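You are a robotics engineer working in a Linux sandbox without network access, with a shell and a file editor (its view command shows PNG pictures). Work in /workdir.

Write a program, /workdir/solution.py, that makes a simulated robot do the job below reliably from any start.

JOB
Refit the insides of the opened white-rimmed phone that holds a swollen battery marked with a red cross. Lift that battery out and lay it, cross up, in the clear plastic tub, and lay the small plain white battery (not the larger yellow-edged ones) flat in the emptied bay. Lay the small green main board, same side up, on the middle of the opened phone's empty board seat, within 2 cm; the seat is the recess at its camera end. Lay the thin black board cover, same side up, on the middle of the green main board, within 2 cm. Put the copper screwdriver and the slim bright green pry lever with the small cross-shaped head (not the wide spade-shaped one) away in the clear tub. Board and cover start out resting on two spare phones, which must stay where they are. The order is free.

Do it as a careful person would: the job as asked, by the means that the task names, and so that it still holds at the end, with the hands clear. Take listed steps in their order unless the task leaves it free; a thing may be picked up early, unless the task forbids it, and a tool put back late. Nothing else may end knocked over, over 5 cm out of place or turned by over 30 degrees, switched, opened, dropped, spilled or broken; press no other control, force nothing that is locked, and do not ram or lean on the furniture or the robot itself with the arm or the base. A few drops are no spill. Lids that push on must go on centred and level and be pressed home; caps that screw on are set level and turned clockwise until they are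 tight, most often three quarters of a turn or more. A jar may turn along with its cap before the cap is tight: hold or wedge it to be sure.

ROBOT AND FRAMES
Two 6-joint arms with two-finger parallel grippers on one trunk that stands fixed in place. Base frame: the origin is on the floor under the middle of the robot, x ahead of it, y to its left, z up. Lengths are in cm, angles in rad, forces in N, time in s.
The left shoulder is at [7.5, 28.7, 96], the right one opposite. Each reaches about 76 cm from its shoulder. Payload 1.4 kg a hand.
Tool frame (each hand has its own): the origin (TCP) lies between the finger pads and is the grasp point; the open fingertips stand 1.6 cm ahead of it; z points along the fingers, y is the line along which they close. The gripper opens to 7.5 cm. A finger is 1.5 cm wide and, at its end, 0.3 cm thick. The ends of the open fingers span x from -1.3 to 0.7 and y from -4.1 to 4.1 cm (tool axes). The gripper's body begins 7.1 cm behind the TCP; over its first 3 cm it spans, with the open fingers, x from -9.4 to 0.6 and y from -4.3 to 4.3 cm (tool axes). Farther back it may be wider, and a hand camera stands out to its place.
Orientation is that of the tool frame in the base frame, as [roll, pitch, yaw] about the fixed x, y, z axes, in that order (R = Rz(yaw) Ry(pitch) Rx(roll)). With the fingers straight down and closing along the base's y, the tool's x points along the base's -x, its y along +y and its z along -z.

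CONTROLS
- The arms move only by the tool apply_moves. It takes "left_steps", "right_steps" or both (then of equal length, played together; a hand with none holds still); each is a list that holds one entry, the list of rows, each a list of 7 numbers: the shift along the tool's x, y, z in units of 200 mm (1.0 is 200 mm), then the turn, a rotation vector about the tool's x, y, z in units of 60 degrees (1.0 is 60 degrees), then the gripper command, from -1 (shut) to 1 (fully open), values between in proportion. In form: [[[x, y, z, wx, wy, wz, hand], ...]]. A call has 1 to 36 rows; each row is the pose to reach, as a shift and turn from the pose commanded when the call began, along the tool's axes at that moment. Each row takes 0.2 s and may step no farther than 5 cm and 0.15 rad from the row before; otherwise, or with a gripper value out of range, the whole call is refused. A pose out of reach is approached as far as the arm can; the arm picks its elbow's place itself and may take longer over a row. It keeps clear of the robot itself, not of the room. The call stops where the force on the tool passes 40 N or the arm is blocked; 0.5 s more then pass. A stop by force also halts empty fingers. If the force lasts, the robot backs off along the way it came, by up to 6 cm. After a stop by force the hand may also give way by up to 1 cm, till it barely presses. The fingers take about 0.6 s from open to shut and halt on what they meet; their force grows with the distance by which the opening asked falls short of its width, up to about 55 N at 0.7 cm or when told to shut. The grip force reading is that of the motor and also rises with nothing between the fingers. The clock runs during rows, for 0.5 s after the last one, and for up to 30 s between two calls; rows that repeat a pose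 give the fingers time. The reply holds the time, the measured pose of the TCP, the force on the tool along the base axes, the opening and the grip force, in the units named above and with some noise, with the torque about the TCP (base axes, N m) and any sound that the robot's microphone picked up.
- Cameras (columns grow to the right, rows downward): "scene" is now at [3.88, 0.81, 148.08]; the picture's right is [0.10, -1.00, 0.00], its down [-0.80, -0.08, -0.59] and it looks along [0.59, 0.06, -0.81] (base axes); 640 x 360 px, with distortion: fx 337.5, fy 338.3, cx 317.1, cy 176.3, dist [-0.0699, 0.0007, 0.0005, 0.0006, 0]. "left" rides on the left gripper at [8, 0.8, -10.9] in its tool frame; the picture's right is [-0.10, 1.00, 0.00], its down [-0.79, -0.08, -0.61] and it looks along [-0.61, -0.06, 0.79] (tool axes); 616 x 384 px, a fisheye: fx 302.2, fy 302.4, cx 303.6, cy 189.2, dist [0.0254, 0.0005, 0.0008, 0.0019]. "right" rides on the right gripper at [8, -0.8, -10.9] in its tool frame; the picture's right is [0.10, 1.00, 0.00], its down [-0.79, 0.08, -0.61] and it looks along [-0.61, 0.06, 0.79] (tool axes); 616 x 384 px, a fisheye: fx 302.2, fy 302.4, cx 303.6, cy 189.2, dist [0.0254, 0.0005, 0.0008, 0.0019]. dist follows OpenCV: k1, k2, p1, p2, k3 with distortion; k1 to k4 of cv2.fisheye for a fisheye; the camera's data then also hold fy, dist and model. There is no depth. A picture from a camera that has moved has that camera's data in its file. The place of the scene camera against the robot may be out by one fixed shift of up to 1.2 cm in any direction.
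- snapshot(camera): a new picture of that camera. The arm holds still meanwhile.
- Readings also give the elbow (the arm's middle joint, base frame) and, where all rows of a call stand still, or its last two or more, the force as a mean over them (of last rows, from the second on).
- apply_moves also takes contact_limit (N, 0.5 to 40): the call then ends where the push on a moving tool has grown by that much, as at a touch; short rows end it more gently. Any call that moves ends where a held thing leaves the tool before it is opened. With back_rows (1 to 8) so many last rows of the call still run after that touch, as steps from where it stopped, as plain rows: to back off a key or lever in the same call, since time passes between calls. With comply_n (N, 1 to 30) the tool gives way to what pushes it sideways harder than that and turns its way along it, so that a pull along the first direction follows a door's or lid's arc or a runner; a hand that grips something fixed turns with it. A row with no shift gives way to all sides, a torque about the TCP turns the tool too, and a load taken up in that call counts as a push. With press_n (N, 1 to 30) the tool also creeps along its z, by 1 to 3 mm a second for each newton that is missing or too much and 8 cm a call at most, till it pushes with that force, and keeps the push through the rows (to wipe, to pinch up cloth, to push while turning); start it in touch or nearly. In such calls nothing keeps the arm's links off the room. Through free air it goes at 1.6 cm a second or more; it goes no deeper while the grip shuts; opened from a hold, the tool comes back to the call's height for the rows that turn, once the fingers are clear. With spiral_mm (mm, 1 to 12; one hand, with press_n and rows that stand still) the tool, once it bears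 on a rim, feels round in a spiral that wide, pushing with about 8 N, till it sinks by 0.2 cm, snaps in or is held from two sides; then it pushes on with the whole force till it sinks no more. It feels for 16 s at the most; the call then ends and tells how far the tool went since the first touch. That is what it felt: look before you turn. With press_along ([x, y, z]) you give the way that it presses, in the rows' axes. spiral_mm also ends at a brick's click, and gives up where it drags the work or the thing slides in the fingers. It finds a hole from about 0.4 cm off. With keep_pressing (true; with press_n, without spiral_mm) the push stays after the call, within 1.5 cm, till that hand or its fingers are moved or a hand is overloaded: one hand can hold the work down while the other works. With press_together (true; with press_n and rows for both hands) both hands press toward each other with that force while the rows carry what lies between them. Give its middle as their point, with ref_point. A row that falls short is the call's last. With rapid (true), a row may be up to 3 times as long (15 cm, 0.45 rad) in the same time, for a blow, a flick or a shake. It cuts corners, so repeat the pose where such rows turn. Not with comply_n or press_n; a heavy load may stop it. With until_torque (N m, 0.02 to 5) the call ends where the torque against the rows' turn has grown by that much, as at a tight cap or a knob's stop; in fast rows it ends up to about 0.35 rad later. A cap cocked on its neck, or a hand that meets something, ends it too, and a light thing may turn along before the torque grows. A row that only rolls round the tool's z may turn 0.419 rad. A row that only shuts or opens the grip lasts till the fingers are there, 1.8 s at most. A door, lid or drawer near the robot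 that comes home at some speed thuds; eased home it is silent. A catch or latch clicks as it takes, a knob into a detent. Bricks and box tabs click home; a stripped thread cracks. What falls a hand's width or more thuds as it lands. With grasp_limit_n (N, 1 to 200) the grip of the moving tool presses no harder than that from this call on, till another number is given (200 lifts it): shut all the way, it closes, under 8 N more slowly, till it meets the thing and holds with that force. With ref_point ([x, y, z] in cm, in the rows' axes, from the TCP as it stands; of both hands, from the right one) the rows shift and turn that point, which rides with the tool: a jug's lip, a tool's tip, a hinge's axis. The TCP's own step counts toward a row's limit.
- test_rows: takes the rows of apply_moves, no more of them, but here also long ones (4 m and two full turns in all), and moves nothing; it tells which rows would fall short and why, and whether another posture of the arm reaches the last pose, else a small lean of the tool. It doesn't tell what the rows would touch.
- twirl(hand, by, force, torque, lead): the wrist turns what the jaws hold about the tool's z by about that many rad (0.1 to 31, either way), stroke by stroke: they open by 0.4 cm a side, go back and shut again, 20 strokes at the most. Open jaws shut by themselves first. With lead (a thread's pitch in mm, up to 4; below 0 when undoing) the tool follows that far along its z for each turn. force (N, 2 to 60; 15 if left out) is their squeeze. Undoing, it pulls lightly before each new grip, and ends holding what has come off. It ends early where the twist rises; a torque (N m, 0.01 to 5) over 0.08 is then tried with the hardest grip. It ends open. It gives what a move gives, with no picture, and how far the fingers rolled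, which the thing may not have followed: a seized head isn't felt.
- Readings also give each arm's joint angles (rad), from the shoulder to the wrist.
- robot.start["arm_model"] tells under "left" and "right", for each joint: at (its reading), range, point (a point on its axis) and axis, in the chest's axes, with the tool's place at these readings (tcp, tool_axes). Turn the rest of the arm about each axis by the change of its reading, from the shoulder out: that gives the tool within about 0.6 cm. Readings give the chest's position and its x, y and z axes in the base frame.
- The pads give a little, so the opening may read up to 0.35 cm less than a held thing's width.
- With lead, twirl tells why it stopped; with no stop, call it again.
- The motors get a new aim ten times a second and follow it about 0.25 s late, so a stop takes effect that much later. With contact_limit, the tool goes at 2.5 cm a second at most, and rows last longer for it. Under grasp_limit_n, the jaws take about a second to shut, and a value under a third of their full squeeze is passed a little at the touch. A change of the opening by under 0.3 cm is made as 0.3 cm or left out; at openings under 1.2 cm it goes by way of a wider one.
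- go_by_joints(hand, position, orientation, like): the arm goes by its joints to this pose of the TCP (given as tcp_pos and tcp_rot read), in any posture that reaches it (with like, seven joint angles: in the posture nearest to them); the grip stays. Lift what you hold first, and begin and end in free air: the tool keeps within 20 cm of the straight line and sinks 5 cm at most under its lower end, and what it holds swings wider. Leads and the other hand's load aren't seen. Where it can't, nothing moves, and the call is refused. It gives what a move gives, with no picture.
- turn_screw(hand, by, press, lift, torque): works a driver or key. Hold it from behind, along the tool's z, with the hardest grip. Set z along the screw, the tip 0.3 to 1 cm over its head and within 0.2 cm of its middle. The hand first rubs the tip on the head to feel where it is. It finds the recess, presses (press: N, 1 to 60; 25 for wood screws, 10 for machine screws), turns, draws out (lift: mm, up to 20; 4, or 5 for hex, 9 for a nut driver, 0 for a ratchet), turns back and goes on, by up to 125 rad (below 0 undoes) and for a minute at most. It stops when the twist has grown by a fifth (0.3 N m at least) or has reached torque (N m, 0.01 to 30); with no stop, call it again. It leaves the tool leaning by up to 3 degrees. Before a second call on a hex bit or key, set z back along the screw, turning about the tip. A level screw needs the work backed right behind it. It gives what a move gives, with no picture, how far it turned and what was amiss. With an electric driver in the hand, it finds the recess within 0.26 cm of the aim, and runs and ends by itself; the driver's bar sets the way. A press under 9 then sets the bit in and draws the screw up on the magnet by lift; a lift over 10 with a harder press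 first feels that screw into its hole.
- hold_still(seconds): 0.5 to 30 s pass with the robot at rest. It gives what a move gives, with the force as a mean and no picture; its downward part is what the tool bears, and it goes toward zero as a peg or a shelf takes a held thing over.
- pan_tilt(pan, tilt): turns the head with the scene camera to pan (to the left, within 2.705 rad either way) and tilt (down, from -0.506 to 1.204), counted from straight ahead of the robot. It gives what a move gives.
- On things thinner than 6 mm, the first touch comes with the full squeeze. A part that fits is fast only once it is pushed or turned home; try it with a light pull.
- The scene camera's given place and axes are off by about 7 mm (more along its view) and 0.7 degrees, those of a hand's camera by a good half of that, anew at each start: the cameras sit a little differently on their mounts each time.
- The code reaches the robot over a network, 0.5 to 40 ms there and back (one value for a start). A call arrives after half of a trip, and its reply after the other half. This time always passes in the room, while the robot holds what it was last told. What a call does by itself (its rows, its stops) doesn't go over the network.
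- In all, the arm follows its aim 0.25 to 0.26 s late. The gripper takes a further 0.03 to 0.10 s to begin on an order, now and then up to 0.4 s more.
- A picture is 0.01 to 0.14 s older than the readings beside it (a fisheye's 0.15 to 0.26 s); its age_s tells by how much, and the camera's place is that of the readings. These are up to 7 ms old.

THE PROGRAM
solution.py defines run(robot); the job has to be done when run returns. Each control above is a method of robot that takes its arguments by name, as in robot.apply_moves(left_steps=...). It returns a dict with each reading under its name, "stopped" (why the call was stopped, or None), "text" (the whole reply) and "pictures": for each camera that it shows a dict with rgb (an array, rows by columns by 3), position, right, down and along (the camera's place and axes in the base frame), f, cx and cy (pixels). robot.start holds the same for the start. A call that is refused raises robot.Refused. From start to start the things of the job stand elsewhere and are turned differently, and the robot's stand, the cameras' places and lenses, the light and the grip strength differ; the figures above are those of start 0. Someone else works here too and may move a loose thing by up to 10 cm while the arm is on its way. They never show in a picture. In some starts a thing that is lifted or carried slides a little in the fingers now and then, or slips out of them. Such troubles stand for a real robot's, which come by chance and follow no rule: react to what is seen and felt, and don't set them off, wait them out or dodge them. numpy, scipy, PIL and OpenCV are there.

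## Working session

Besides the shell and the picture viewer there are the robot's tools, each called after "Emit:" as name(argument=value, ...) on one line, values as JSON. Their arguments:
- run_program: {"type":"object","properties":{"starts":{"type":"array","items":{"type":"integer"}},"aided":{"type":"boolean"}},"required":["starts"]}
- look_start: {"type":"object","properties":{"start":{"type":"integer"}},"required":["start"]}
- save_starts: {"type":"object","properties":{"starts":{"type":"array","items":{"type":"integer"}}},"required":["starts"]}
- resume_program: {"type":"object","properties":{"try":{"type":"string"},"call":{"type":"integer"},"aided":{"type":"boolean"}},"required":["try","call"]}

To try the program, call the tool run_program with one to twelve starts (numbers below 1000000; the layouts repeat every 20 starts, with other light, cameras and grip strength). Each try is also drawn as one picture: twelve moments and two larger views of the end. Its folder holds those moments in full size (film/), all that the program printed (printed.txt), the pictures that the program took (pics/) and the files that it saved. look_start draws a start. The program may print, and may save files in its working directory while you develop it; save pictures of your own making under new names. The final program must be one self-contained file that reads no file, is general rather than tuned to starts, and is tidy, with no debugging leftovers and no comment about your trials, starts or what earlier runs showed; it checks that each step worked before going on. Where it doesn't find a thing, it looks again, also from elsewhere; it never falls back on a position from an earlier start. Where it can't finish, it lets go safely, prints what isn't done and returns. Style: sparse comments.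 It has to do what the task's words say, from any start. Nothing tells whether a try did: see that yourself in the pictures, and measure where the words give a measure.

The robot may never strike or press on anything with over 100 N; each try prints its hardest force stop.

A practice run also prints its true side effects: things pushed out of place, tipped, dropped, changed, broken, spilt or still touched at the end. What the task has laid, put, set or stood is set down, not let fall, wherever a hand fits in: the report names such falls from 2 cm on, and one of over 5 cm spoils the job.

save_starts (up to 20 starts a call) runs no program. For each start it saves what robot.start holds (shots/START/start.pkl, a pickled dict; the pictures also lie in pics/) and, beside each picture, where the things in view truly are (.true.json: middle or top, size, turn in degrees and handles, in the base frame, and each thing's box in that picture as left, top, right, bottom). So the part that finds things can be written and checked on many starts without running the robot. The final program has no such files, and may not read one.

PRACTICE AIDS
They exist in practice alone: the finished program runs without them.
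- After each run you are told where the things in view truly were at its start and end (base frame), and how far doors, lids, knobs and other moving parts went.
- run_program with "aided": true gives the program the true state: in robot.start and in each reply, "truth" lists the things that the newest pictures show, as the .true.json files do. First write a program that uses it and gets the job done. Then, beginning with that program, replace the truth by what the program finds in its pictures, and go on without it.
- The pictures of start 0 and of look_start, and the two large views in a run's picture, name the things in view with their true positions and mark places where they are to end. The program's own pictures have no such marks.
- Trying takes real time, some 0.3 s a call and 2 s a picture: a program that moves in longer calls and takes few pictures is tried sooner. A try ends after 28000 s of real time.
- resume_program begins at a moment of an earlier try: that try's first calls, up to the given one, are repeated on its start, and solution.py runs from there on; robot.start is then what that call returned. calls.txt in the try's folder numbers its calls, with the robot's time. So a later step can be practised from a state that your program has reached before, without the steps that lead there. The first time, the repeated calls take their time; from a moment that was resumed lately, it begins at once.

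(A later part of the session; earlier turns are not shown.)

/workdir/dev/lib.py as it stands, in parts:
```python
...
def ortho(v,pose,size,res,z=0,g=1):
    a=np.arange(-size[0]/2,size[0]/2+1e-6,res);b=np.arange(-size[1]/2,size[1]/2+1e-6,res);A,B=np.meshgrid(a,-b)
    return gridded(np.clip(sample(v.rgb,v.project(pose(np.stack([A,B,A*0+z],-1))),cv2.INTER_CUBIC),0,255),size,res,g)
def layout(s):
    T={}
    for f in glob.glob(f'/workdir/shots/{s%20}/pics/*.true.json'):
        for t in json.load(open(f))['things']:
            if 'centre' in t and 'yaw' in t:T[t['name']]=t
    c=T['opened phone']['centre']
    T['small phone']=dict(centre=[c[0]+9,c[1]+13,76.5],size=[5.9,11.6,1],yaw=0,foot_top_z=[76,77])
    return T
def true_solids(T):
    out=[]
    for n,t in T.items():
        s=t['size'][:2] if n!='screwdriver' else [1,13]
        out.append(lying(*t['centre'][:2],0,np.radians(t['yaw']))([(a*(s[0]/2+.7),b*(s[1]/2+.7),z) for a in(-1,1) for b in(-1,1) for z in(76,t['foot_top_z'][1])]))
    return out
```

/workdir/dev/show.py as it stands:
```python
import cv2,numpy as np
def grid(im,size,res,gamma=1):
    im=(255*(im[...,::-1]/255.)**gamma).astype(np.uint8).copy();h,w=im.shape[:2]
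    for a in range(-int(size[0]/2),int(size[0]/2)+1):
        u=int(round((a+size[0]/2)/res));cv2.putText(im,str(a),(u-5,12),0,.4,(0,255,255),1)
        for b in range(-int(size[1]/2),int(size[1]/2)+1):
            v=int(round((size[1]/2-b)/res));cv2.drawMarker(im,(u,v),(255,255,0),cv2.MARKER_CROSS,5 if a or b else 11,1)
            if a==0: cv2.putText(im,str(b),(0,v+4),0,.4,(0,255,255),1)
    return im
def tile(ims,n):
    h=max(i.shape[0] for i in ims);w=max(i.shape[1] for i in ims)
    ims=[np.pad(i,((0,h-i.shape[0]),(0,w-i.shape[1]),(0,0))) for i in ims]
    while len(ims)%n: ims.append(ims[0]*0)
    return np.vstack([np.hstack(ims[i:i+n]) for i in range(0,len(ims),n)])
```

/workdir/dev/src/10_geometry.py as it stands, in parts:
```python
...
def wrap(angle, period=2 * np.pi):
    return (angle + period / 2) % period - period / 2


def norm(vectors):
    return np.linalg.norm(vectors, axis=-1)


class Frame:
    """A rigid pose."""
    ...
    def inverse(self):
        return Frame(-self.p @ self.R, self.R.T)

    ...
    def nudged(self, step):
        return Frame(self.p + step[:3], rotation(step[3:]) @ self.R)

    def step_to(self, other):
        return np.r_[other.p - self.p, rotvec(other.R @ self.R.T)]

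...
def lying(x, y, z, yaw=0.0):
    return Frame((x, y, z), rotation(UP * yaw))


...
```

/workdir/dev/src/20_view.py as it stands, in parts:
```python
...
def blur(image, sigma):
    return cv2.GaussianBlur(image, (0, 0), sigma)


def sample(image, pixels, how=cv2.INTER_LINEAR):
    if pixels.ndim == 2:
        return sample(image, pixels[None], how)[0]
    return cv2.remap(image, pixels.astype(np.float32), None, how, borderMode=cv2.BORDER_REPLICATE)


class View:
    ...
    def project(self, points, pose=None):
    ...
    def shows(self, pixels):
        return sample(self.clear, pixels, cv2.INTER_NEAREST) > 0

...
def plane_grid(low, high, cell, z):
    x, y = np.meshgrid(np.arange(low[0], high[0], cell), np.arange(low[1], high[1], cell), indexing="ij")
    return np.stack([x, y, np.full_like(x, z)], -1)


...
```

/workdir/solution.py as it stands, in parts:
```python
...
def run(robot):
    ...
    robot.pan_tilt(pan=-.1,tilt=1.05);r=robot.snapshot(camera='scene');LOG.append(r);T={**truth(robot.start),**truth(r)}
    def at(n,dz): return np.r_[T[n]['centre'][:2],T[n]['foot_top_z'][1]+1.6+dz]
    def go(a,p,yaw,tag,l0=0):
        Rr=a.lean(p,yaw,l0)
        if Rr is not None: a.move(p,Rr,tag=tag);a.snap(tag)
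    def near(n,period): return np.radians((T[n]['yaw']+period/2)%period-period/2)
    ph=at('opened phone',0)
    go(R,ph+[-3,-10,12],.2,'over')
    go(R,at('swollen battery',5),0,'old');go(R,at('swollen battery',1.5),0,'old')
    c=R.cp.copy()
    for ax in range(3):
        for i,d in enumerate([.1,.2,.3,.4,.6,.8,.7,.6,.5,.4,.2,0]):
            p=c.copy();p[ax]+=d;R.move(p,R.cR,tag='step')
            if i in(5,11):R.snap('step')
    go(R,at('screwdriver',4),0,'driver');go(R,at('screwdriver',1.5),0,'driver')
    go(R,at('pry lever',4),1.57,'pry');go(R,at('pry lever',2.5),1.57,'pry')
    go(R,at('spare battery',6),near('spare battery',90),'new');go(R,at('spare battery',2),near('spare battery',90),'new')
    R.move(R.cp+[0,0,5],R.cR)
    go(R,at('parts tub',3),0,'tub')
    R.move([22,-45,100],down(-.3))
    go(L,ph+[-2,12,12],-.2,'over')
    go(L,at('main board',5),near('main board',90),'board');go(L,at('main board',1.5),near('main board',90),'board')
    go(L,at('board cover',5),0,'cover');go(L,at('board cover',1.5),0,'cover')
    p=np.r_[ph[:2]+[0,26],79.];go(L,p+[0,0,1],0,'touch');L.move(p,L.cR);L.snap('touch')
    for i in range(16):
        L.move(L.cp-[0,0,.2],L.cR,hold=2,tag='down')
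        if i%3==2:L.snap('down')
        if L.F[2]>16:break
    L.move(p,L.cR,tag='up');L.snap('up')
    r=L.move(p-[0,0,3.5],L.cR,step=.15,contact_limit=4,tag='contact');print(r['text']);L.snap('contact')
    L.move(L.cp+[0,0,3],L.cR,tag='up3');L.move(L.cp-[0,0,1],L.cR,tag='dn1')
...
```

View /workdir/pics/m.png

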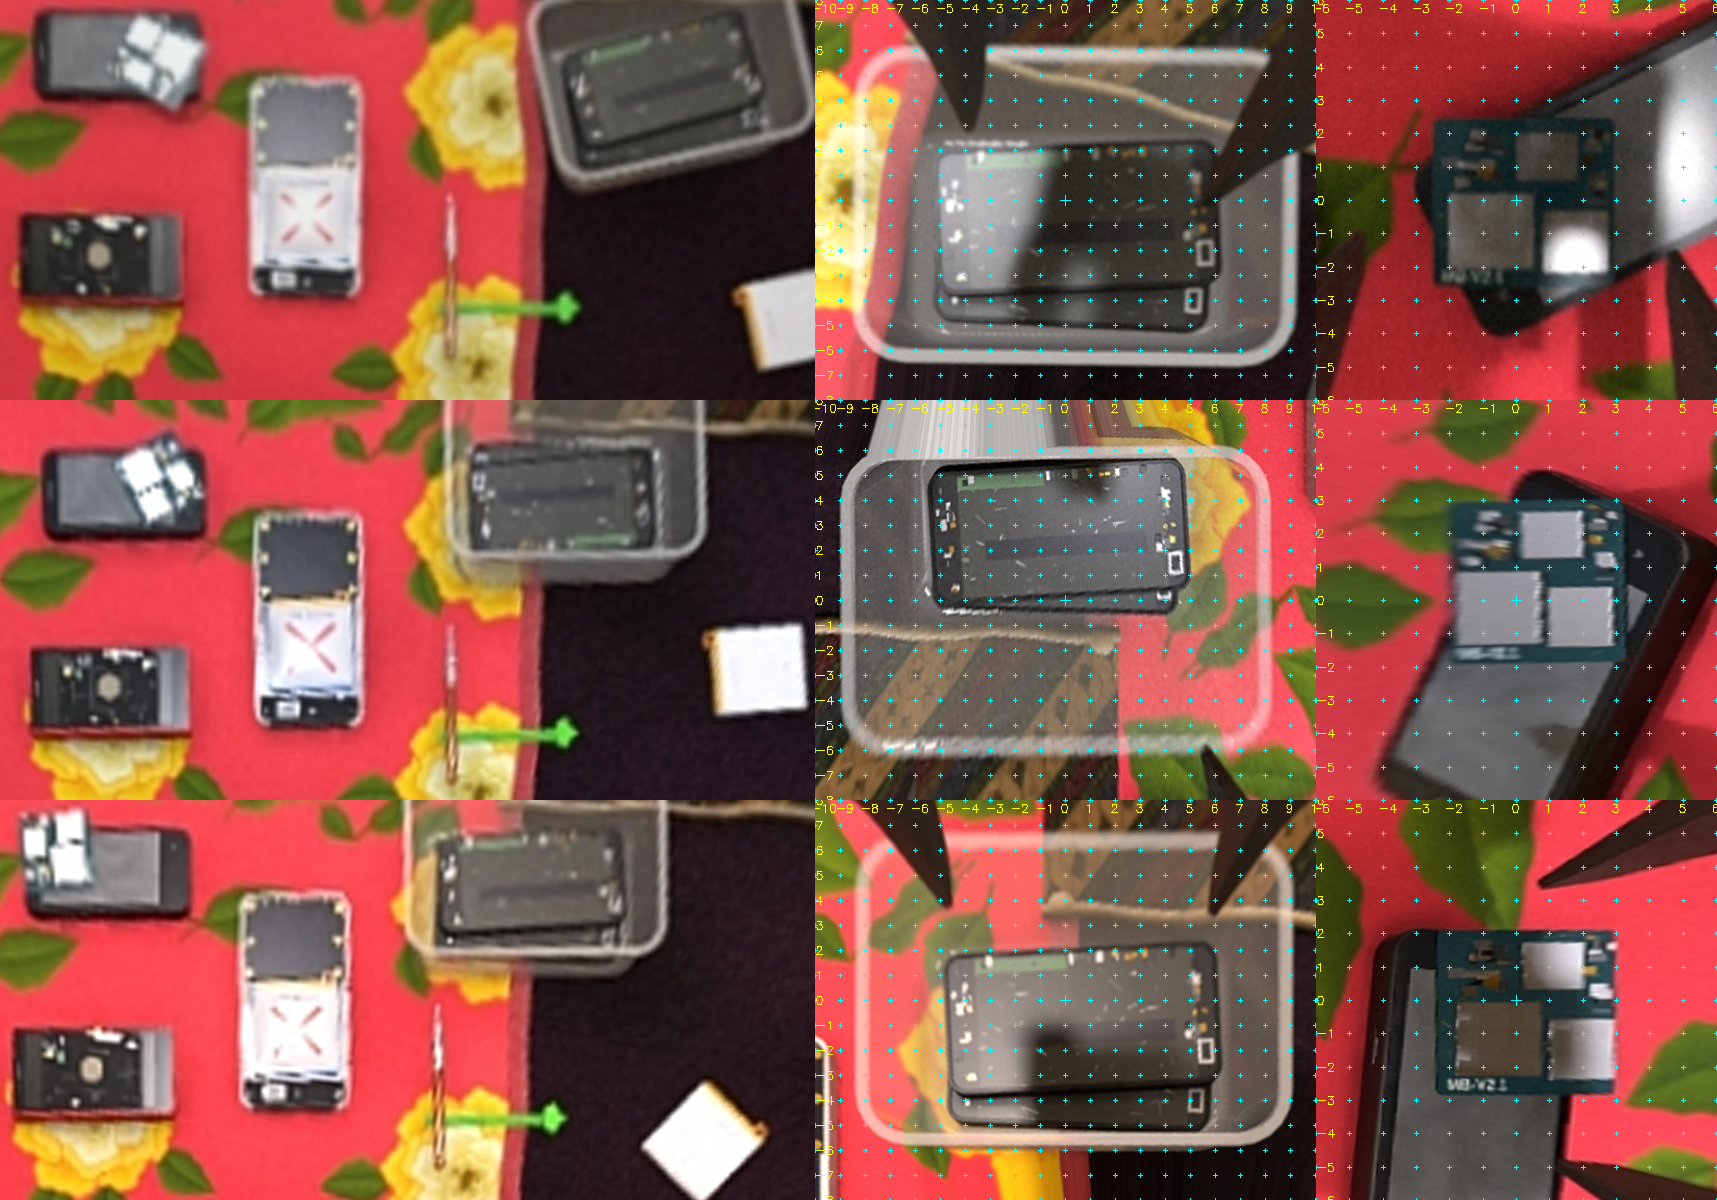

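```bash
cd /workdir && cat > dev/src/30_shapes.py <<'E'
# ---------------------------------------------------------------- recognising things

LIGHT, RED, YELLOW, ANY = range(4)
CHANNELS = np.array([[0, 0.4, 0.6], [1, -1, 0], [0, 1, -1]], np.float32)
WHITE, GREY, GREEN, COPPER, DULL = range(5)


def ramp(x, low, high):
    return np.clip((x - low) / (high - low), 0, 1)


def colour_classes(rgb):
    """How well each pixel fits WHITE, GREY, GREEN, COPPER and DULL, from -1 to 1."""
    r, g, b = np.moveaxis(rgb, -1, 0)
    top, low = rgb.max(-1), rgb.min(-1)
    saturation = (top - low) / (top + 20)
    warmth = (g - b) / (abs(r - b) + 8)
    grey = ramp(saturation, 0.45, 0.25)
    return 2 * np.stack([
        ramp(saturation, 0.34, 0.2) * ramp(low, 50, 100),
        grey * ramp(top, 40, 80),
        ramp((g - np.maximum(r, b)) / (g + 20), 0.1, 0.28),
        ramp(warmth, 0.02, 0.15) * ramp(warmth, 0.72, 0.58) * ramp(r - b, 8, 25),
        ramp((np.maximum(r, g) - b) / (top + 30), 0.4, 0.22)], -1) - 1


def box(x0, x1, y0, y1):
    return [(x0, y0), (x1, y0), (x1, y1), (x0, y1), (x0, y0)]


def ring(x, y, radius, corners=8):
    turns = np.linspace(0, 2 * np.pi, corners + 1)
    return list(zip(x + radius * np.cos(turns), y + radius * np.sin(turns)))


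def rounded(length, width, radius):
    path = [(sx * (length / 2 - radius) + radius * np.cos(a), sy * (width / 2 - radius) + radius * np.sin(a))
            for k, (sx, sy) in enumerate(((1, 1), (-1, 1), (-1, -1), (1, -1)))
            for a in (k + np.linspace(0, 1, 4)) * np.pi / 2]
    return path + path[:1]


def edge(path, z, channel, sign=1, foot=None, step=0.4, half=0.0):
    """Points of an edge whose channel is higher (sign 1) or lower on the path's left.

    Where the camera sees the wall under the edge, the edge shows at the height foot.
    """
    rows = []
    for a, b in zip(np.array(path[:-1], float), np.array(path[1:], float)):
        count = max(1, round(norm(b - a) / step))
        out = np.array([b[1] - a[1], a[0] - b[0]]) / norm(b - a)
        for t in (np.arange(count) + 0.5) / count:
            rows.append([*(a + t * (b - a)), z, z if foot is None else foot, *out, channel, sign, half])
    return rows


def stroke(path, z, channel, width, sign=1, step=0.5):
    return [row for way in (path, path[::-1]) for row in edge(way, z, channel, sign, None, step, width / 2)]


def spots(points, z, colour):
    return [[x, y, z, colour] for x, y in points]


def lattice(xs, ys):
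    return [(x, y) for x in xs for y in ys]


class Shape:
    """The look of a thing, with the origin in the middle of its underside."""

    def __init__(self, size, edges, colours=(), period=2 * np.pi):
        self.size, self.period = np.array(size), period
        edges, colours = np.array(edges), np.array(colours).reshape(-1, 4)
        self.points, self.foot, self.half = edges[:, :3], edges[:, 3], edges[:, 8]
        self.out = np.c_[edges[:, 4:6], np.zeros(len(edges))]
        self.channel, self.sign = edges[:, 6].astype(int), edges[:, 7]
        self.spots, self.colour = colours[:, :3], colours[:, 3].astype(int)

    def edges(self, pose, camera, finest):
        """Edge points and their outward directions; thin strokes are widened to finest."""
        points, out = pose(self.points), self.out @ pose.R.T
        wall = ((camera.p - points) * out).sum(1) > 0
        points += np.outer(wall * (self.foot - self.points[:, 2]), pose.R[:, 2])
        return points + out * np.where(self.half > 0, np.maximum(self.half, finest), 0)[:, None], out

    def solid(self, pose, margin=0.0):
        x, y = self.size[:2] / 2 + margin
        return pose([(a, b, z) for a in (-x, x) for b in (-y, y) for z in (0, self.size[2])])


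def battery_edges(top, white_from):
    x, y, band = 3.24, 2.9, 2.8
    return (edge([(band, y), (white_from, y)], top, LIGHT, foot=0.05)
            + edge([(white_from, -y), (band, -y)], top, LIGHT, foot=0.05)
            + edge([(band, -1.8), (band, y)], top, LIGHT)
            + stroke([(band + 0.22, -1.8), (band + 0.22, y)], top, YELLOW, 0.44, step=0.6))


AROUND_CROSS = [(-2.2, 0), (1.2, 0), (-0.4, 1.7), (-0.4, -1.7)] + lattice((-1.2, 0.4, 2.0), (-2.4, 2.4))
ON_CROSS = [(-0.4 + t, s * t) for t in (-1.3, -0.9, -0.5, 0, 0.5, 0.9, 1.3) for s in (-1, 1)]
SHIELDS = [(-2.22, 0.34, -1.97, 0.3), (0.6, 2.58, -2.08, -0.22), (-0.2, 1.67, 0.66, 2.1)]
LEVER_SIDE = [(4.9, 0), (4.4, 0.4), (4.15, 1.0), (3.5, 0.85), (3.3, 0.35), (-4.9, 0.35)]

SHAPES = {
    "phone": Shape(
        (14.8, 7.5, 0.7),
        edge(rounded(14.8, 7.5, 1.05), 0.7, LIGHT, foot=0.15, step=0.6)
        + edge([(1.8, -3.53), (6.4, -3.53)], 0.6, LIGHT, -1)
        + edge([(6.4, 3.53), (1.8, 3.53)], 0.6, LIGHT, -1)
        + edge([(7.18, -2.7), (7.18, 2.7)], 0.6, LIGHT, -1, step=0.6)
        + edge(box(-6.88, -5.8, 0.85, 2.38), 0.72, LIGHT)
        + [row for x, y in lattice((2.05, 4.35, 6.65), (-3.1, 3.1)) for row in edge(ring(x, y, 0.3, 5), 0.6, YELLOW)],
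        spots(lattice((3, 4.4, 5.8), (-2, 0, 2)), 0.5, DULL)),
    "tub": Shape((17.4, 12.4, 4.0), stroke(rounded(17.0, 12.0, 1.9), 4.0, LIGHT, 0.44, step=0.8), period=np.pi),
    "spare phone": Shape(
        (11.5, 6.0, 1.0), edge(rounded(11.4, 6.0, 0.7), 1.0, RED, -1, foot=0.5, step=0.5),
        spots(lattice((-5, -3, -1, 1, 3, 5), (-2.3, 0, 2.3)), 1.0, DULL), period=np.pi),
    "swollen battery": Shape(
        (6.5, 5.8, 0.8),
        battery_edges(0.42, -2.8) + edge([(-2.8, 2.9), (-2.8, -2.9)], 0.42, RED)
        + stroke([(-2.05, -1.65), (1.25, 1.65)], 0.82, RED, 0.25, step=0.3)
        + stroke([(-2.05, 1.65), (1.25, -1.65)], 0.82, RED, 0.25, step=0.3),
        spots(AROUND_CROSS, 0.7, WHITE)),
    "white battery": Shape(
        (6.5, 5.8, 0.4),
        battery_edges(0.4, -3.24) + edge([(-3.24, 2.9), (-3.24, -2.9)], 0.4, LIGHT, foot=0.05),
        spots(AROUND_CROSS + ON_CROSS, 0.4, WHITE)),
    "main board": Shape(
        (5.4, 5.0, 0.2),
        edge(box(-2.7, 2.7, -2.5, 2.5), 0.1, RED, -1, foot=0.0, step=0.6)
        + [row for shield in SHIELDS for row in edge(box(*shield), 0.2, LIGHT, foot=0.12, step=0.3)],
        spots([((x0 + x1) / 2 + a, (y0 + y1) / 2 + b) for x0, x1, y0, y1 in SHIELDS
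               for a, b in lattice((-0.5, 0, 0.5), (-0.35, 0.35))], 0.2, GREY)
        + spots(lattice((-2.2, 0, 2.2), (-2, 0, 2)), 0.1, DULL)),
    "board cover": Shape(
        (5.4, 6.9, 0.15),
        edge(ring(0, 0, 0.88, 6), 0.13, LIGHT, step=0.22)
        + edge([(2.4, 3.45), (-2.4, 3.45)], 0.1, LIGHT, -1, foot=0.0, step=0.6)
        + edge([(-2.4, -3.45), (2.4, -3.45)], 0.1, LIGHT, -1, foot=0.0, step=0.6)
        + stroke([(-1.55, -1.18), (1.28, -1.18), (1.28, 1.18), (-1.55, 1.18)], 0.12, LIGHT, 0.08, step=1.0)
        + stroke([(0.4, 2.6), (-1.55, 2.6), (-1.55, -2.6), (0.7, -2.6)], 0.12, LIGHT, 0.08, step=1.0)
        + stroke([(2.2, -1.7), (2.2, -0.3)], 0.15, LIGHT, 0.58, step=0.35)
        + edge(box(-2.47, -2.13, 0.9, 1.3), 0.15, LIGHT, step=0.2)
        + edge(box(0.55, 1.27, 1.95, 2.36), 0.15, LIGHT, step=0.3)
        + edge(ring(1.92, 1.78, 0.46), 0.15, LIGHT),
        spots(lattice((-2, -0.7, 0.7, 2), (-3, -1.6, 1.6, 3)), 0.1, DULL)),
    "screwdriver": Shape(
        (11.5, 0.8, 0.75),
        stroke([(-5.6, 0), (3.4, 0)], 0.37, ANY, 0.74, step=0.35)
        + stroke([(1.5, 0), (3.4, 0)], 0.37, LIGHT, 0.7) + stroke([(3.9, 0), (5.6, 0)], 0.3, LIGHT, 0.22)
        + edge([(-5.75, 0.3), (-5.75, -0.3)], 0.37, ANY, step=0.2),
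        spots(lattice(np.linspace(-5.4, 1.0, 16), (-0.1, 0.1)), 0.45, COPPER)
        + spots(lattice(np.linspace(1.6, 4.0, 8), (0,)), 0.45, GREY)),
    "pry lever": Shape(
        (9.8, 1.9, 0.5),
        edge(LEVER_SIDE + [(x, -y) for x, y in LEVER_SIDE[::-1]], 0.3, RED, -1, foot=0.05),
        spots(lattice(np.linspace(-4.5, 4.4, 20), (0,)) + lattice((3.7, 4.0), (-0.55, 0.55)), 0.3, GREEN)),
}


def gradients(rgb):
    """Unit-like gradients of the three channels, and the doubled direction of any edge."""
    rgb = blur(rgb, 0.9)
    values = rgb @ CHANNELS.T
    values[..., 0] = np.log(values[..., 0] + 15)
    values[..., 1:] *= 3 / (rgb.sum(-1, keepdims=True) + 60)
    gx, gy = np.gradient(values, axis=(0, 1))
    slope = gx + 1j * gy
    doubled = (slope ** 2).sum(-1) / ((abs(slope) ** 2).sum(-1) + 0.04 ** 2)
    return slope / np.hypot(abs(slope), 0.025), doubled


def candidates(view, shape, low, high, z, yaws=None, count=4):
    """The best poses of a shape that lies flat at height z with its middle between low and high."""
    middle = np.r_[(np.asarray(low) + high) / 2, z]
    cell = float(np.clip(1.0 * norm(middle - view.pose.p) / view.focal[0], 0.11, 0.22))
    radius = norm(shape.size[:2]) / 2
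    if yaws is None:
        yaws = (0, shape.period)
    level = z + np.median(shape.points[:, 2])
    border = int(radius / cell) + 14
    grid = plane_grid(low - border * cell, high + (border + 1) * cell, cell, level)
    pixels = view.project(grid)
    rgb, shown = sample(blur(view.rgb, 0.7) if view.fisheye else view.rgb, pixels), view.shows(pixels)
    slope, doubled = gradients(rgb)
    classes = np.moveaxis(colour_classes(rgb) * shown[..., None], -1, 0).astype(np.float32, order="C")
    ways = np.exp(2j * np.pi * np.arange(24) / 24).astype(np.complex64)
    maps = {}
    for channel in set(shape.channel):
        for k, way in enumerate(ways):
            along = (doubled / way ** 2 if channel == ANY else -slope[..., channel] / way).real * shown
            maps[channel, k] = (along if channel == ANY else along * abs(along)).astype(np.float32)
    rows, cols = np.array(shown.shape) - 2 * border
    ray = middle - view.pose.p

    def cells(points):
        flat = points[:, :2] + np.outer(level - points[:, 2], ray[:2] / ray[2]) - middle[:2]
        return np.clip(np.round(flat / cell).astype(int) + border, 0, 2 * border)

    found = []
    for yaw in np.arange(yaws[0], yaws[1] + 1e-6, min(1.6 * cell / radius, 0.12)):
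        pose = lying(*middle, yaw)
        points, out = shape.edges(pose, view.pose, 1.2 * cell)
        turn = np.round(np.arctan2(out[:, 1] * shape.sign, out[:, 0] * shape.sign) * 12 / np.pi).astype(int) % 24
        layers = [maps[key] for key in zip(shape.channel, turn)] + [classes[c] for c in shape.colour]
        total = np.zeros((rows, cols), np.float32)
        for layer, (i, j) in zip(layers, cells(np.vstack([points, pose(shape.spots)])).tolist()):
            total += layer[i:i + rows, j:j + cols]
        for _ in range(2):
            i, j = np.unravel_index(total.argmax(), total.shape)
            found.append((total[i, j], lying(*grid[i + border, j + border, :2], z, yaw)))
            total[max(i - 15, 0):i + 15, max(j - 15, 0):j + 15] = -1e3
    kept = []
    for _, pose in sorted(found, key=lambda item: -item[0]):
        if all(norm(pose.p - k.p) > 1.0 or abs(wrap(pose.yaw - k.yaw, shape.period)) > 0.4 for k in kept):
            kept.append(pose)
            if len(kept) == count:
                break
    return kept


def edge_offsets(view, pixels, across, channel, sign, reach):
    """Distance in pixels from each point to the nearest fitting edge along across, and its strength."""
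    steps = np.arange(-reach - 1.5, reach + 1.6, 0.5)
    along = across[:, ::-1] * (1, -1)
    line = pixels[:, None] + steps[:, None] * across[:, None]
    rgb = sum(sample(view.rgb, line + k * along[:, None]) for k in (-1, 0, 1)) / 3
    drop = (rgb[:, :-4] + rgb[:, 1:-3] - rgb[:, 3:-1] - rgb[:, 4:]) / 2
    drop /= rgb.mean((1, 2))[:, None, None] + 25
    index = np.arange(len(pixels))
    response = (drop @ CHANNELS.T)[index, :, channel % ANY] * sign[:, None]
    response[channel == ANY] = norm(drop[channel == ANY]) * 0.7
    steps = steps[2:-2]
    best = 1 + (response * (1 - 0.5 * (steps / (reach + 1)) ** 2))[:, 1:-1].argmax(1)
    a, b, c = (response[index, best + k] for k in (-1, 0, 1))
    peak = (b >= a) & (b >= c) & (b > 0)
    offset = steps[best] + peak * 0.25 * (c - a) / np.maximum(2 * b - a - c, 1e-6)
    return offset, peak * b ** 2 / (b ** 2 + 0.08 ** 2)


class Sighting:
    """A shape fitted to one picture; leeway is how far each pose coordinate may stray."""

    FLAT = (1, 1, 1e-4, 1e-5, 1e-5, 0.3)
    LOOSE = (1, 1, 0.5, 0.1, 0.1, 0.3)

    def __init__(self, view, shape, pose, leeway=FLAT):
        self.view, self.shape, self.pose = view, shape, pose
        prior = np.diag(np.array(leeway) ** -2.0)
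        pixel = norm(pose.p - view.pose.p) / view.focal[0]
        for reach in (max(0.3 / pixel, 2), max(0.2 / pixel, 2), 2.5, 2, 2):
            points, across, offset, strength, shown = self.measure(pixel, reach)
            moves = [np.broadcast_to(axis, points.shape) for axis in np.eye(3)]
            moves += [np.cross(axis, points - self.pose.p) for axis in np.eye(3)]
            pixels = view.project(points)
            J = np.stack([((view.project(points + 1e-3 * m) - pixels) * across).sum(1) * 1e3 for m in moves], 1)
            step = np.zeros(6)
            for scale in (reach, 0.5 * reach, 0.35 * reach):
                weight = strength * shown / (1 + ((offset - J @ step) / scale) ** 2) ** 2 / 0.7 ** 2
                self.certainty = (J.T * weight) @ J
                step = np.linalg.solve(self.certainty + prior, (J.T * weight) @ offset + prior @ self.pose.step_to(pose))
            self.pose = self.pose.nudged(step)
        _, _, self.offset, strength, shown = self.measure(pixel, 2.5)
        pixels = view.project(self.pose(np.vstack([shape.spots, [0, 0, 0]])))
        tones = colour_classes(sample(view.rgb, pixels))[np.arange(len(shape.colour)), shape.colour]
        self.marks = np.r_[strength * np.exp(-(self.offset / 1.3) ** 2), tones]
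        self.shown = np.r_[shown, view.shows(pixels)[:-1]]
        self.seen = self.shown.mean()
        self.score = (self.marks * self.shown).sum() / (self.shown.sum() + 0.1 * (~self.shown).sum())

    def measure(self, pixel, reach):
        points, out = self.shape.edges(self.pose, self.view.pose, pixel)
        pixels = self.view.project(points)
        along = self.view.project(points + 0.01 * np.cross(self.pose.R[:, 2], out)) - pixels
        across = along[:, ::-1] * (1, -1) / (norm(along)[:, None] + 1e-12)
        across *= np.sign(((self.view.project(points + 0.01 * out) - pixels) * across).sum(1))[:, None]
        offset, strength = edge_offsets(self.view, pixels, across, self.shape.channel, self.shape.sign, reach)
        return points, across, offset, strength, self.view.shows(pixels)


def search(view, shape, low, high, z, yaws=None, leeway=Sighting.FLAT):
    poses = candidates(view, shape, np.array(low, float), np.array(high, float), z, yaws)
    return sorted((Sighting(view, shape, pose, leeway) for pose in poses), key=lambda s: -s.score)


E
cat >> dev/lib.py <<'E'
NAMES={'phone':('opened phone',90,0),'tub':('parts tub',0,0),'swollen battery':('swollen battery',90,-.22),'white battery':('spare battery',90,-.22),'main board':('main board',0,0),'board cover':('board cover',90,0),'screwdriver':('screwdriver',90,-.4),'pry lever':('pry lever',-90,0),'spare phone':('small phone',90,0)}
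def true_pose(T,n):
    k,dy,dx=NAMES[n];t=T[k];f=lying(*t['centre'][:2],{'screwdriver':76.2,'swollen battery':76.35}.get(n,t['foot_top_z'][0]),np.radians(t['yaw']+dy));return f@Frame((dx,0,0))
def overlay(s,size=None,res=.02,g=.8):
    sh=s.shape;size=size or tuple(np.ceil(sh.size[:2]+1.5));v=s.view;z=np.median(sh.points[:,2])
    im=ortho(v,s.pose,size,res,z,g)
    P,_=sh.edges(s.pose,v.pose,0);inv=s.pose.inverse();P=inv(P);c=inv(v.pose.p);P=c+(P-c)*((z-c[2])/(P[:,2]-c[2]))[:,None]
    for p,m,w in zip(P,s.marks,s.shown): cv2.circle(im,(int(round((p[0]+size[0]/2)/res)),int(round((size[1]/2-p[1])/res))),2,(128,128,128) if not w else (0,255,0) if m>.5 else (255,0,255),-1)
    return im
E
cat > /tmp/b.py <<'E'
import sys;sys.path.insert(0,'dev')
from lib import *
for s in(1,0,6):
    V=pickle.load(open(f'runs/005_start{s}/v.pkl','rb'));T=layout(s);c=np.array(T['opened phone']['centre'][:2])
    for n in NAMES:
        t=time.time();tp=true_pose(T,n);S=search(V[0],SHAPES[n],c+(-13,-45),c+(17,35),tp.p[2])
        print(s,n.ljust(16),'%.1fs'%(time.time()-t),' | '.join('%.2f (%.1f %.1f %.0f)'%(x.score,*(x.pose.p-tp.p)[:2],np.degrees(wrap(x.pose.yaw-tp.yaw,SHAPES[n].period))) for x in S))
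E
python3 /tmp/b.py
```

```text
1 phone            0.4s 0.50 (1.7 -0.3 1) | 0.39 (7.3 -24.8 -76) | 0.36 (8.1 -28.5 102) | 0.35 (13.3 -27.0 -81)
1 tub              0.2s 0.79 (1.6 -0.8 -0) | 0.45 (2.4 -4.2 0) | 0.42 (0.7 3.3 -0) | 0.41 (4.6 -2.9 -90)
1 swollen battery  0.2s 0.37 (-5.6 -34.2 102) | 0.29 (0.9 -1.3 -92) | 0.27 (-5.7 -34.9 -168) | 0.26 (-5.3 -34.8 12)
1 white battery    0.2s 0.74 (1.4 -0.9 -0) | 0.72 (1.5 -1.3 179) | 0.69 (1.3 -1.3 89) | 0.68 (1.7 -1.2 -90)
1 main board       0.2s 0.65 (1.9 -0.3 -0) | 0.51 (2.0 -0.3 -101) | 0.49 (1.8 -0.6 93) | 0.48 (1.2 -0.1 -174)
1 board cover      0.2s 0.64 (1.8 -0.1 -2) | 0.52 (1.7 -0.1 180) | 0.46 (1.7 -0.1 24) | 0.43 (13.5 -33.1 99)
1 screwdriver      0.2s 0.74 (21.3 -15.8 -92) | 0.73 (21.3 -12.7 91) | 0.69 (22.8 -16.3 -76) | 0.68 (22.5 -15.1 -75)
1 pry lever        0.1s 0.68 (1.5 -0.9 0) | 0.47 (1.5 -1.6 -180) | 0.28 (1.5 1.4 -1) | 0.26 (1.5 2.0 179)
1 spare phone      0.1s 0.86 (1.9 -0.3 -1) | 0.55 (-9.2 -12.6 -90) | 0.48 (-11.7 0.7 -1) | 0.45 (-1.0 -32.7 -83)
0 phone            0.4s 0.70 (-0.4 -0.6 1) | 0.57 (7.9 -17.6 -89) | 0.48 (-0.3 -0.6 -179) | 0.44 (12.8 -20.6 -92)
0 tub              0.2s 0.85 (-0.5 -0.4 1) | 0.44 (-3.1 -2.8 89) | 0.43 (-3.1 2.0 -90) | 0.42 (-0.5 -4.2 0)
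0 swollen battery  0.2s 0.37 (-2.1 -31.6 94) | 0.36 (-0.3 -0.6 -1) | 0.32 (-0.8 -1.2 -99) | 0.28 (-0.6 0.1 79)
0 white battery    0.2s 0.85 (-0.1 -0.3 -0) | 0.77 (-0.1 -0.8 179) | 0.70 (-0.4 -0.7 91) | 0.61 (0.2 -0.7 -89)
0 main board       0.2s 0.77 (-0.7 -0.7 1) | 0.56 (-0.7 -0.5 -96) | 0.53 (-15.7 -10.1 -112) | 0.46 (-1.5 4.2 -25)
0 board cover      0.2s 0.68 (-0.5 -0.8 0) | 0.58 (-0.5 -0.7 -178) | 0.43 (11.3 -38.0 -5) | 0.42 (11.9 -37.8 179)
0 screwdriver      0.2s 0.81 (18.7 -24.1 -89) | 0.79 (18.7 -22.2 91) | 0.76 (18.8 -18.4 87) | 0.42 (18.7 -14.1 -83)
0 pry lever        0.2s 0.72 (-0.3 -0.7 1) | 0.50 (-0.3 -1.6 -179) | 0.36 (-0.4 1.9 -180) | 0.30 (-0.3 -4.2 1)
0 spare phone      0.1s 0.79 (-0.9 -0.8 1) | 0.56 (-11.3 -12.8 -90) | 0.40 (-13.9 0.5 0) | 0.34 (-15.7 -45.6 -86)
6 phone            0.4s 0.66 (0.8 0.4 1) | 0.51 (8.1 -18.1 90) | 0.47 (8.1 -15.9 90) | 0.45 (8.1 -18.0 -89)
6 tub              0.2s 0.94 (0.8 0.3 0) | 0.50 (0.8 3.9 0) | 0.49 (0.8 -3.6 -0) | 0.44 (3.3 -2.1 -89)
6 swollen battery  0.2s 0.39 (-7.1 -28.2 -45) | 0.31 (0.9 0.4 -3) | 0.31 (0.2 -0.2 -90) | 0.27 (0.4 1.2 79)
6 white battery    0.1s 0.93 (0.9 0.1 0) | 0.75 (0.5 0.5 -180) | 0.74 (0.5 0.1 -89) | 0.74 (0.8 0.5 91)
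6 main board       0.1s 0.83 (0.7 0.4 0) | 0.53 (0.6 0.3 98) | 0.50 (-14.9 -15.2 89) | 0.47 (-14.4 -5.6 0)
6 board cover      0.1s 0.69 (0.7 0.4 -1) | 0.56 (0.7 0.5 -177) | 0.49 (12.8 -35.3 89) | 0.49 (0.7 0.4 25)
6 screwdriver      0.2s 0.83 (20.0 -21.4 -89) | 0.81 (19.9 -21.6 90) | 0.79 (10.1 -5.2 -88) | 0.74 (22.7 -10.3 92)
6 pry lever        0.1s 0.63 (0.7 0.1 0) | 0.48 (0.7 -0.5 -179) | 0.27 (0.7 2.8 180) | 0.14 (4.6 -3.1 -82)
6 spare phone      0.1s 0.78 (0.6 0.4 -1) | 0.58 (-10.2 -13.4 90) | 0.43 (-12.7 1.2 0) | 0.36 (-16.4 -38.8 -45)
```

```bash
cd /workdir && cat > /tmp/b.py <<'E'
import sys;sys.path.insert(0,'dev')
from lib import *
pics={'phone':(1,2,3,17),'swollen battery':(1,2,3),'white battery':(14,15),'main board':(17,18,19),'board cover':(17,20,21),'screwdriver':(10,11,12),'pry lever':(10,12,13),'tub':(1,16)}
ims={}
for s in(1,0,6):
    V=pickle.load(open(f'runs/005_start{s}/v.pkl','rb'));T=layout(s)
    for n in pics:
      o=[]
      for i in pics[n]:
        tp=true_pose(T,n);S=search(V[i],SHAPES[n],tp.p[:2]-4,tp.p[:2]+4,tp.p[2]);x=S[0];y=Sighting(V[i],SHAPES[n],x.pose,Sighting.LOOSE)
        o.append('%.2f/%.2f (%.2f %.2f %.1f) L%.2f z%.2f t%.1f'%(x.score,S[1].score,*(x.pose.p-tp.p)[:2],np.degrees(wrap(x.pose.yaw-tp.yaw,SHAPES[n].period)),y.score,y.pose.p[2]-tp.p[2],np.degrees(y.pose.tilt)))
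        ims[s,n,i]=y if n in('phone','swollen battery','white battery','main board','board cover') else x
      print(s,n[:7],' | '.join(o))
cv2.imwrite('pics/m.png',tile([np.hstack([overlay(ims[s,n,i],(w,9),.025) for n,i,w in(('phone',2,16),('swollen battery',3,8),('white battery',15,8),('main board',19,7),('board cover',21,7))]) for s in(1,0,6)],1))
E
python3 /tmp/b.py
```

```text
1 phone 0.47/0.39 (1.69 -0.31 -1.0) L0.58 z0.46 t0.8 | 0.40/0.31 (1.99 -0.45 0.2) L0.62 z0.50 t0.4 | 0.46/0.30 (1.98 -0.47 0.1) L0.59 z0.12 t1.2 | 0.66/0.46 (1.66 -0.56 -0.3) L0.68 z0.29 t1.1
1 swollen 0.56/0.45 (1.66 -0.33 0.5) L0.58 z-0.11 t2.7 | 0.61/0.52 (1.64 -0.44 -0.2) L0.73 z0.42 t1.8 | 0.63/0.53 (1.66 -0.45 -0.3) L0.74 z0.32 t1.5
1 white b 0.57/0.49 (1.19 -1.26 -1.4) L0.61 z-0.03 t1.5 | 0.63/0.55 (0.90 -1.29 -1.5) L0.85 z0.86 t1.2
1 main bo 0.68/0.43 (1.95 -0.29 0.3) L0.71 z0.27 t0.5 | 0.73/0.40 (1.94 -0.29 0.3) L0.72 z-0.06 t1.8 | 0.68/0.30 (1.94 -0.29 0.0) L0.69 z0.01 t0.9
1 board c 0.73/0.48 (1.77 -0.12 -0.4) L0.77 z0.34 t1.2 | 0.69/0.48 (1.78 -0.12 -0.1) L0.78 z0.38 t0.6 | 0.65/0.43 (1.79 -0.14 -0.3) L0.71 z0.34 t0.9
1 screwdr 0.65/0.52 (1.31 -0.54 1.8) L0.71 z0.52 t0.8 | 0.67/0.50 (1.31 -0.51 1.8) L0.54 z-0.31 t0.7 | 0.61/0.55 (1.07 -0.24 -1.0) L0.66 z-0.24 t12.7
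1 pry lev 0.65/0.49 (1.51 -0.82 0.1) L0.68 z-0.70 t2.0 | 0.77/0.51 (1.52 -0.67 -0.1) L0.81 z-0.09 t4.7 | 0.75/0.56 (1.53 -0.72 -0.2) L0.79 z-0.20 t2.3
1 tub 0.43/0.31 (1.68 -0.84 -0.5) L0.46 z0.12 t0.7 | 0.31/0.26 (1.60 -0.87 -0.7) L0.45 z0.26 t0.1
0 phone 0.59/0.44 (-0.50 -0.47 -0.7) L0.70 z-0.39 t1.8 | 0.69/0.53 (-0.45 -0.59 0.5) L0.69 z-0.09 t0.4 | 0.65/0.48 (-0.54 -0.56 0.2) L0.69 z-0.08 t0.7 | 0.61/0.48 (-0.45 -0.74 0.8) L0.73 z-0.61 t1.6
0 swollen 0.67/0.48 (-0.54 -0.65 1.5) L0.70 z-0.28 t1.1 | 0.54/0.43 (-0.50 -0.65 0.9) L0.61 z-0.23 t0.2 | 0.59/0.45 (-0.59 -0.62 0.4) L0.67 z-0.19 t0.3
0 white b 0.63/0.57 (-0.32 -0.42 1.8) L0.87 z-0.37 t1.0 | 0.69/0.60 (-0.19 -0.53 -0.1) L0.91 z-0.44 t1.9
0 main bo 0.77/0.46 (-0.67 -0.69 1.2) L0.82 z-0.35 t1.0 | 0.61/0.40 (-0.57 -0.68 1.5) L0.79 z-0.28 t0.4 | 0.60/0.41 (-0.49 -0.61 0.8) L0.77 z-0.19 t0.7
0 board c 0.77/0.59 (-0.58 -0.77 -0.2) L0.80 z-0.18 t0.9 | 0.78/0.57 (-0.58 -0.76 0.4) L0.83 z-0.10 t1.2 | 0.74/0.52 (-0.57 -0.76 0.3) L0.80 z-0.12 t1.1
0 screwdr 0.73/0.56 (-0.61 -0.58 2.1) L0.71 z0.32 t2.8 | 0.80/0.63 (-0.59 -0.56 2.1) L0.81 z0.55 t1.9 | 0.77/0.59 (-0.83 -0.64 -0.6) L0.74 z0.11 t3.8
0 pry lev 0.59/0.39 (-0.41 -0.61 1.0) L0.67 z-0.19 t6.6 | 0.75/0.53 (-0.39 -0.51 0.5) L0.81 z-0.37 t3.1 | 0.72/0.52 (-0.41 -0.51 0.3) L0.74 z-0.32 t3.2
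0 tub 0.56/0.49 (-0.49 -0.31 0.5) L0.74 z-0.24 t0.1 | 0.38/0.31 (-0.53 -0.27 0.2) L0.57 z-0.12 t0.4
6 phone 0.58/0.42 (0.83 0.50 -0.2) L0.59 z0.10 t1.2 | 0.66/0.38 (0.79 0.43 0.3) L0.71 z0.16 t0.1 | 0.59/0.44 (0.80 0.39 0.5) L0.63 z0.09 t0.4 | 0.71/0.46 (0.77 0.25 0.5) L0.76 z-0.33 t1.5
6 swollen 0.65/0.49 (0.73 0.39 0.9) L0.66 z-0.08 t1.2 | 0.60/0.48 (0.77 0.38 0.4) L0.64 z-0.08 t1.1 | 0.65/0.53 (0.79 0.33 0.5) L0.68 z-0.00 t0.9
6 white b 0.82/0.75 (0.74 0.06 0.8) L0.92 z-0.07 t3.7 | 0.78/0.70 (0.74 0.09 0.6) L0.90 z-0.09 t3.0
6 main bo 0.77/0.40 (0.72 0.43 -0.3) L0.77 z0.04 t0.3 | 0.78/0.39 (0.77 0.43 0.3) L0.83 z-0.16 t0.6 | 0.68/0.34 (0.81 0.39 0.3) L0.73 z-0.13 t0.5
6 board c 0.82/0.51 (0.71 0.41 -0.1) L0.84 z0.15 t0.8 | 0.81/0.46 (0.72 0.42 -0.1) L0.83 z0.14 t1.2 | 0.77/0.53 (0.72 0.42 0.2) L0.79 z0.11 t0.8
6 screwdr 0.69/0.44 (0.71 0.39 2.1) L0.75 z0.46 t2.1 | 0.70/0.60 (0.55 0.39 2.0) L0.75 z0.56 t2.5 | 0.68/0.58 (0.32 0.36 -1.6) L0.74 z0.04 t1.8
6 pry lev 0.63/0.44 (0.75 0.21 0.2) L0.63 z0.05 t3.9 | 0.76/0.50 (0.71 0.33 0.2) L0.74 z-0.12 t3.8 | 0.70/0.49 (0.71 0.33 0.1) L0.81 z-0.43 t4.4
6 tub 0.69/0.45 (0.76 0.34 0.2) L0.67 z0.02 t0.4 | 0.54/0.30 (0.74 0.36 0.0) L0.52 z0.05 t0.4
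```

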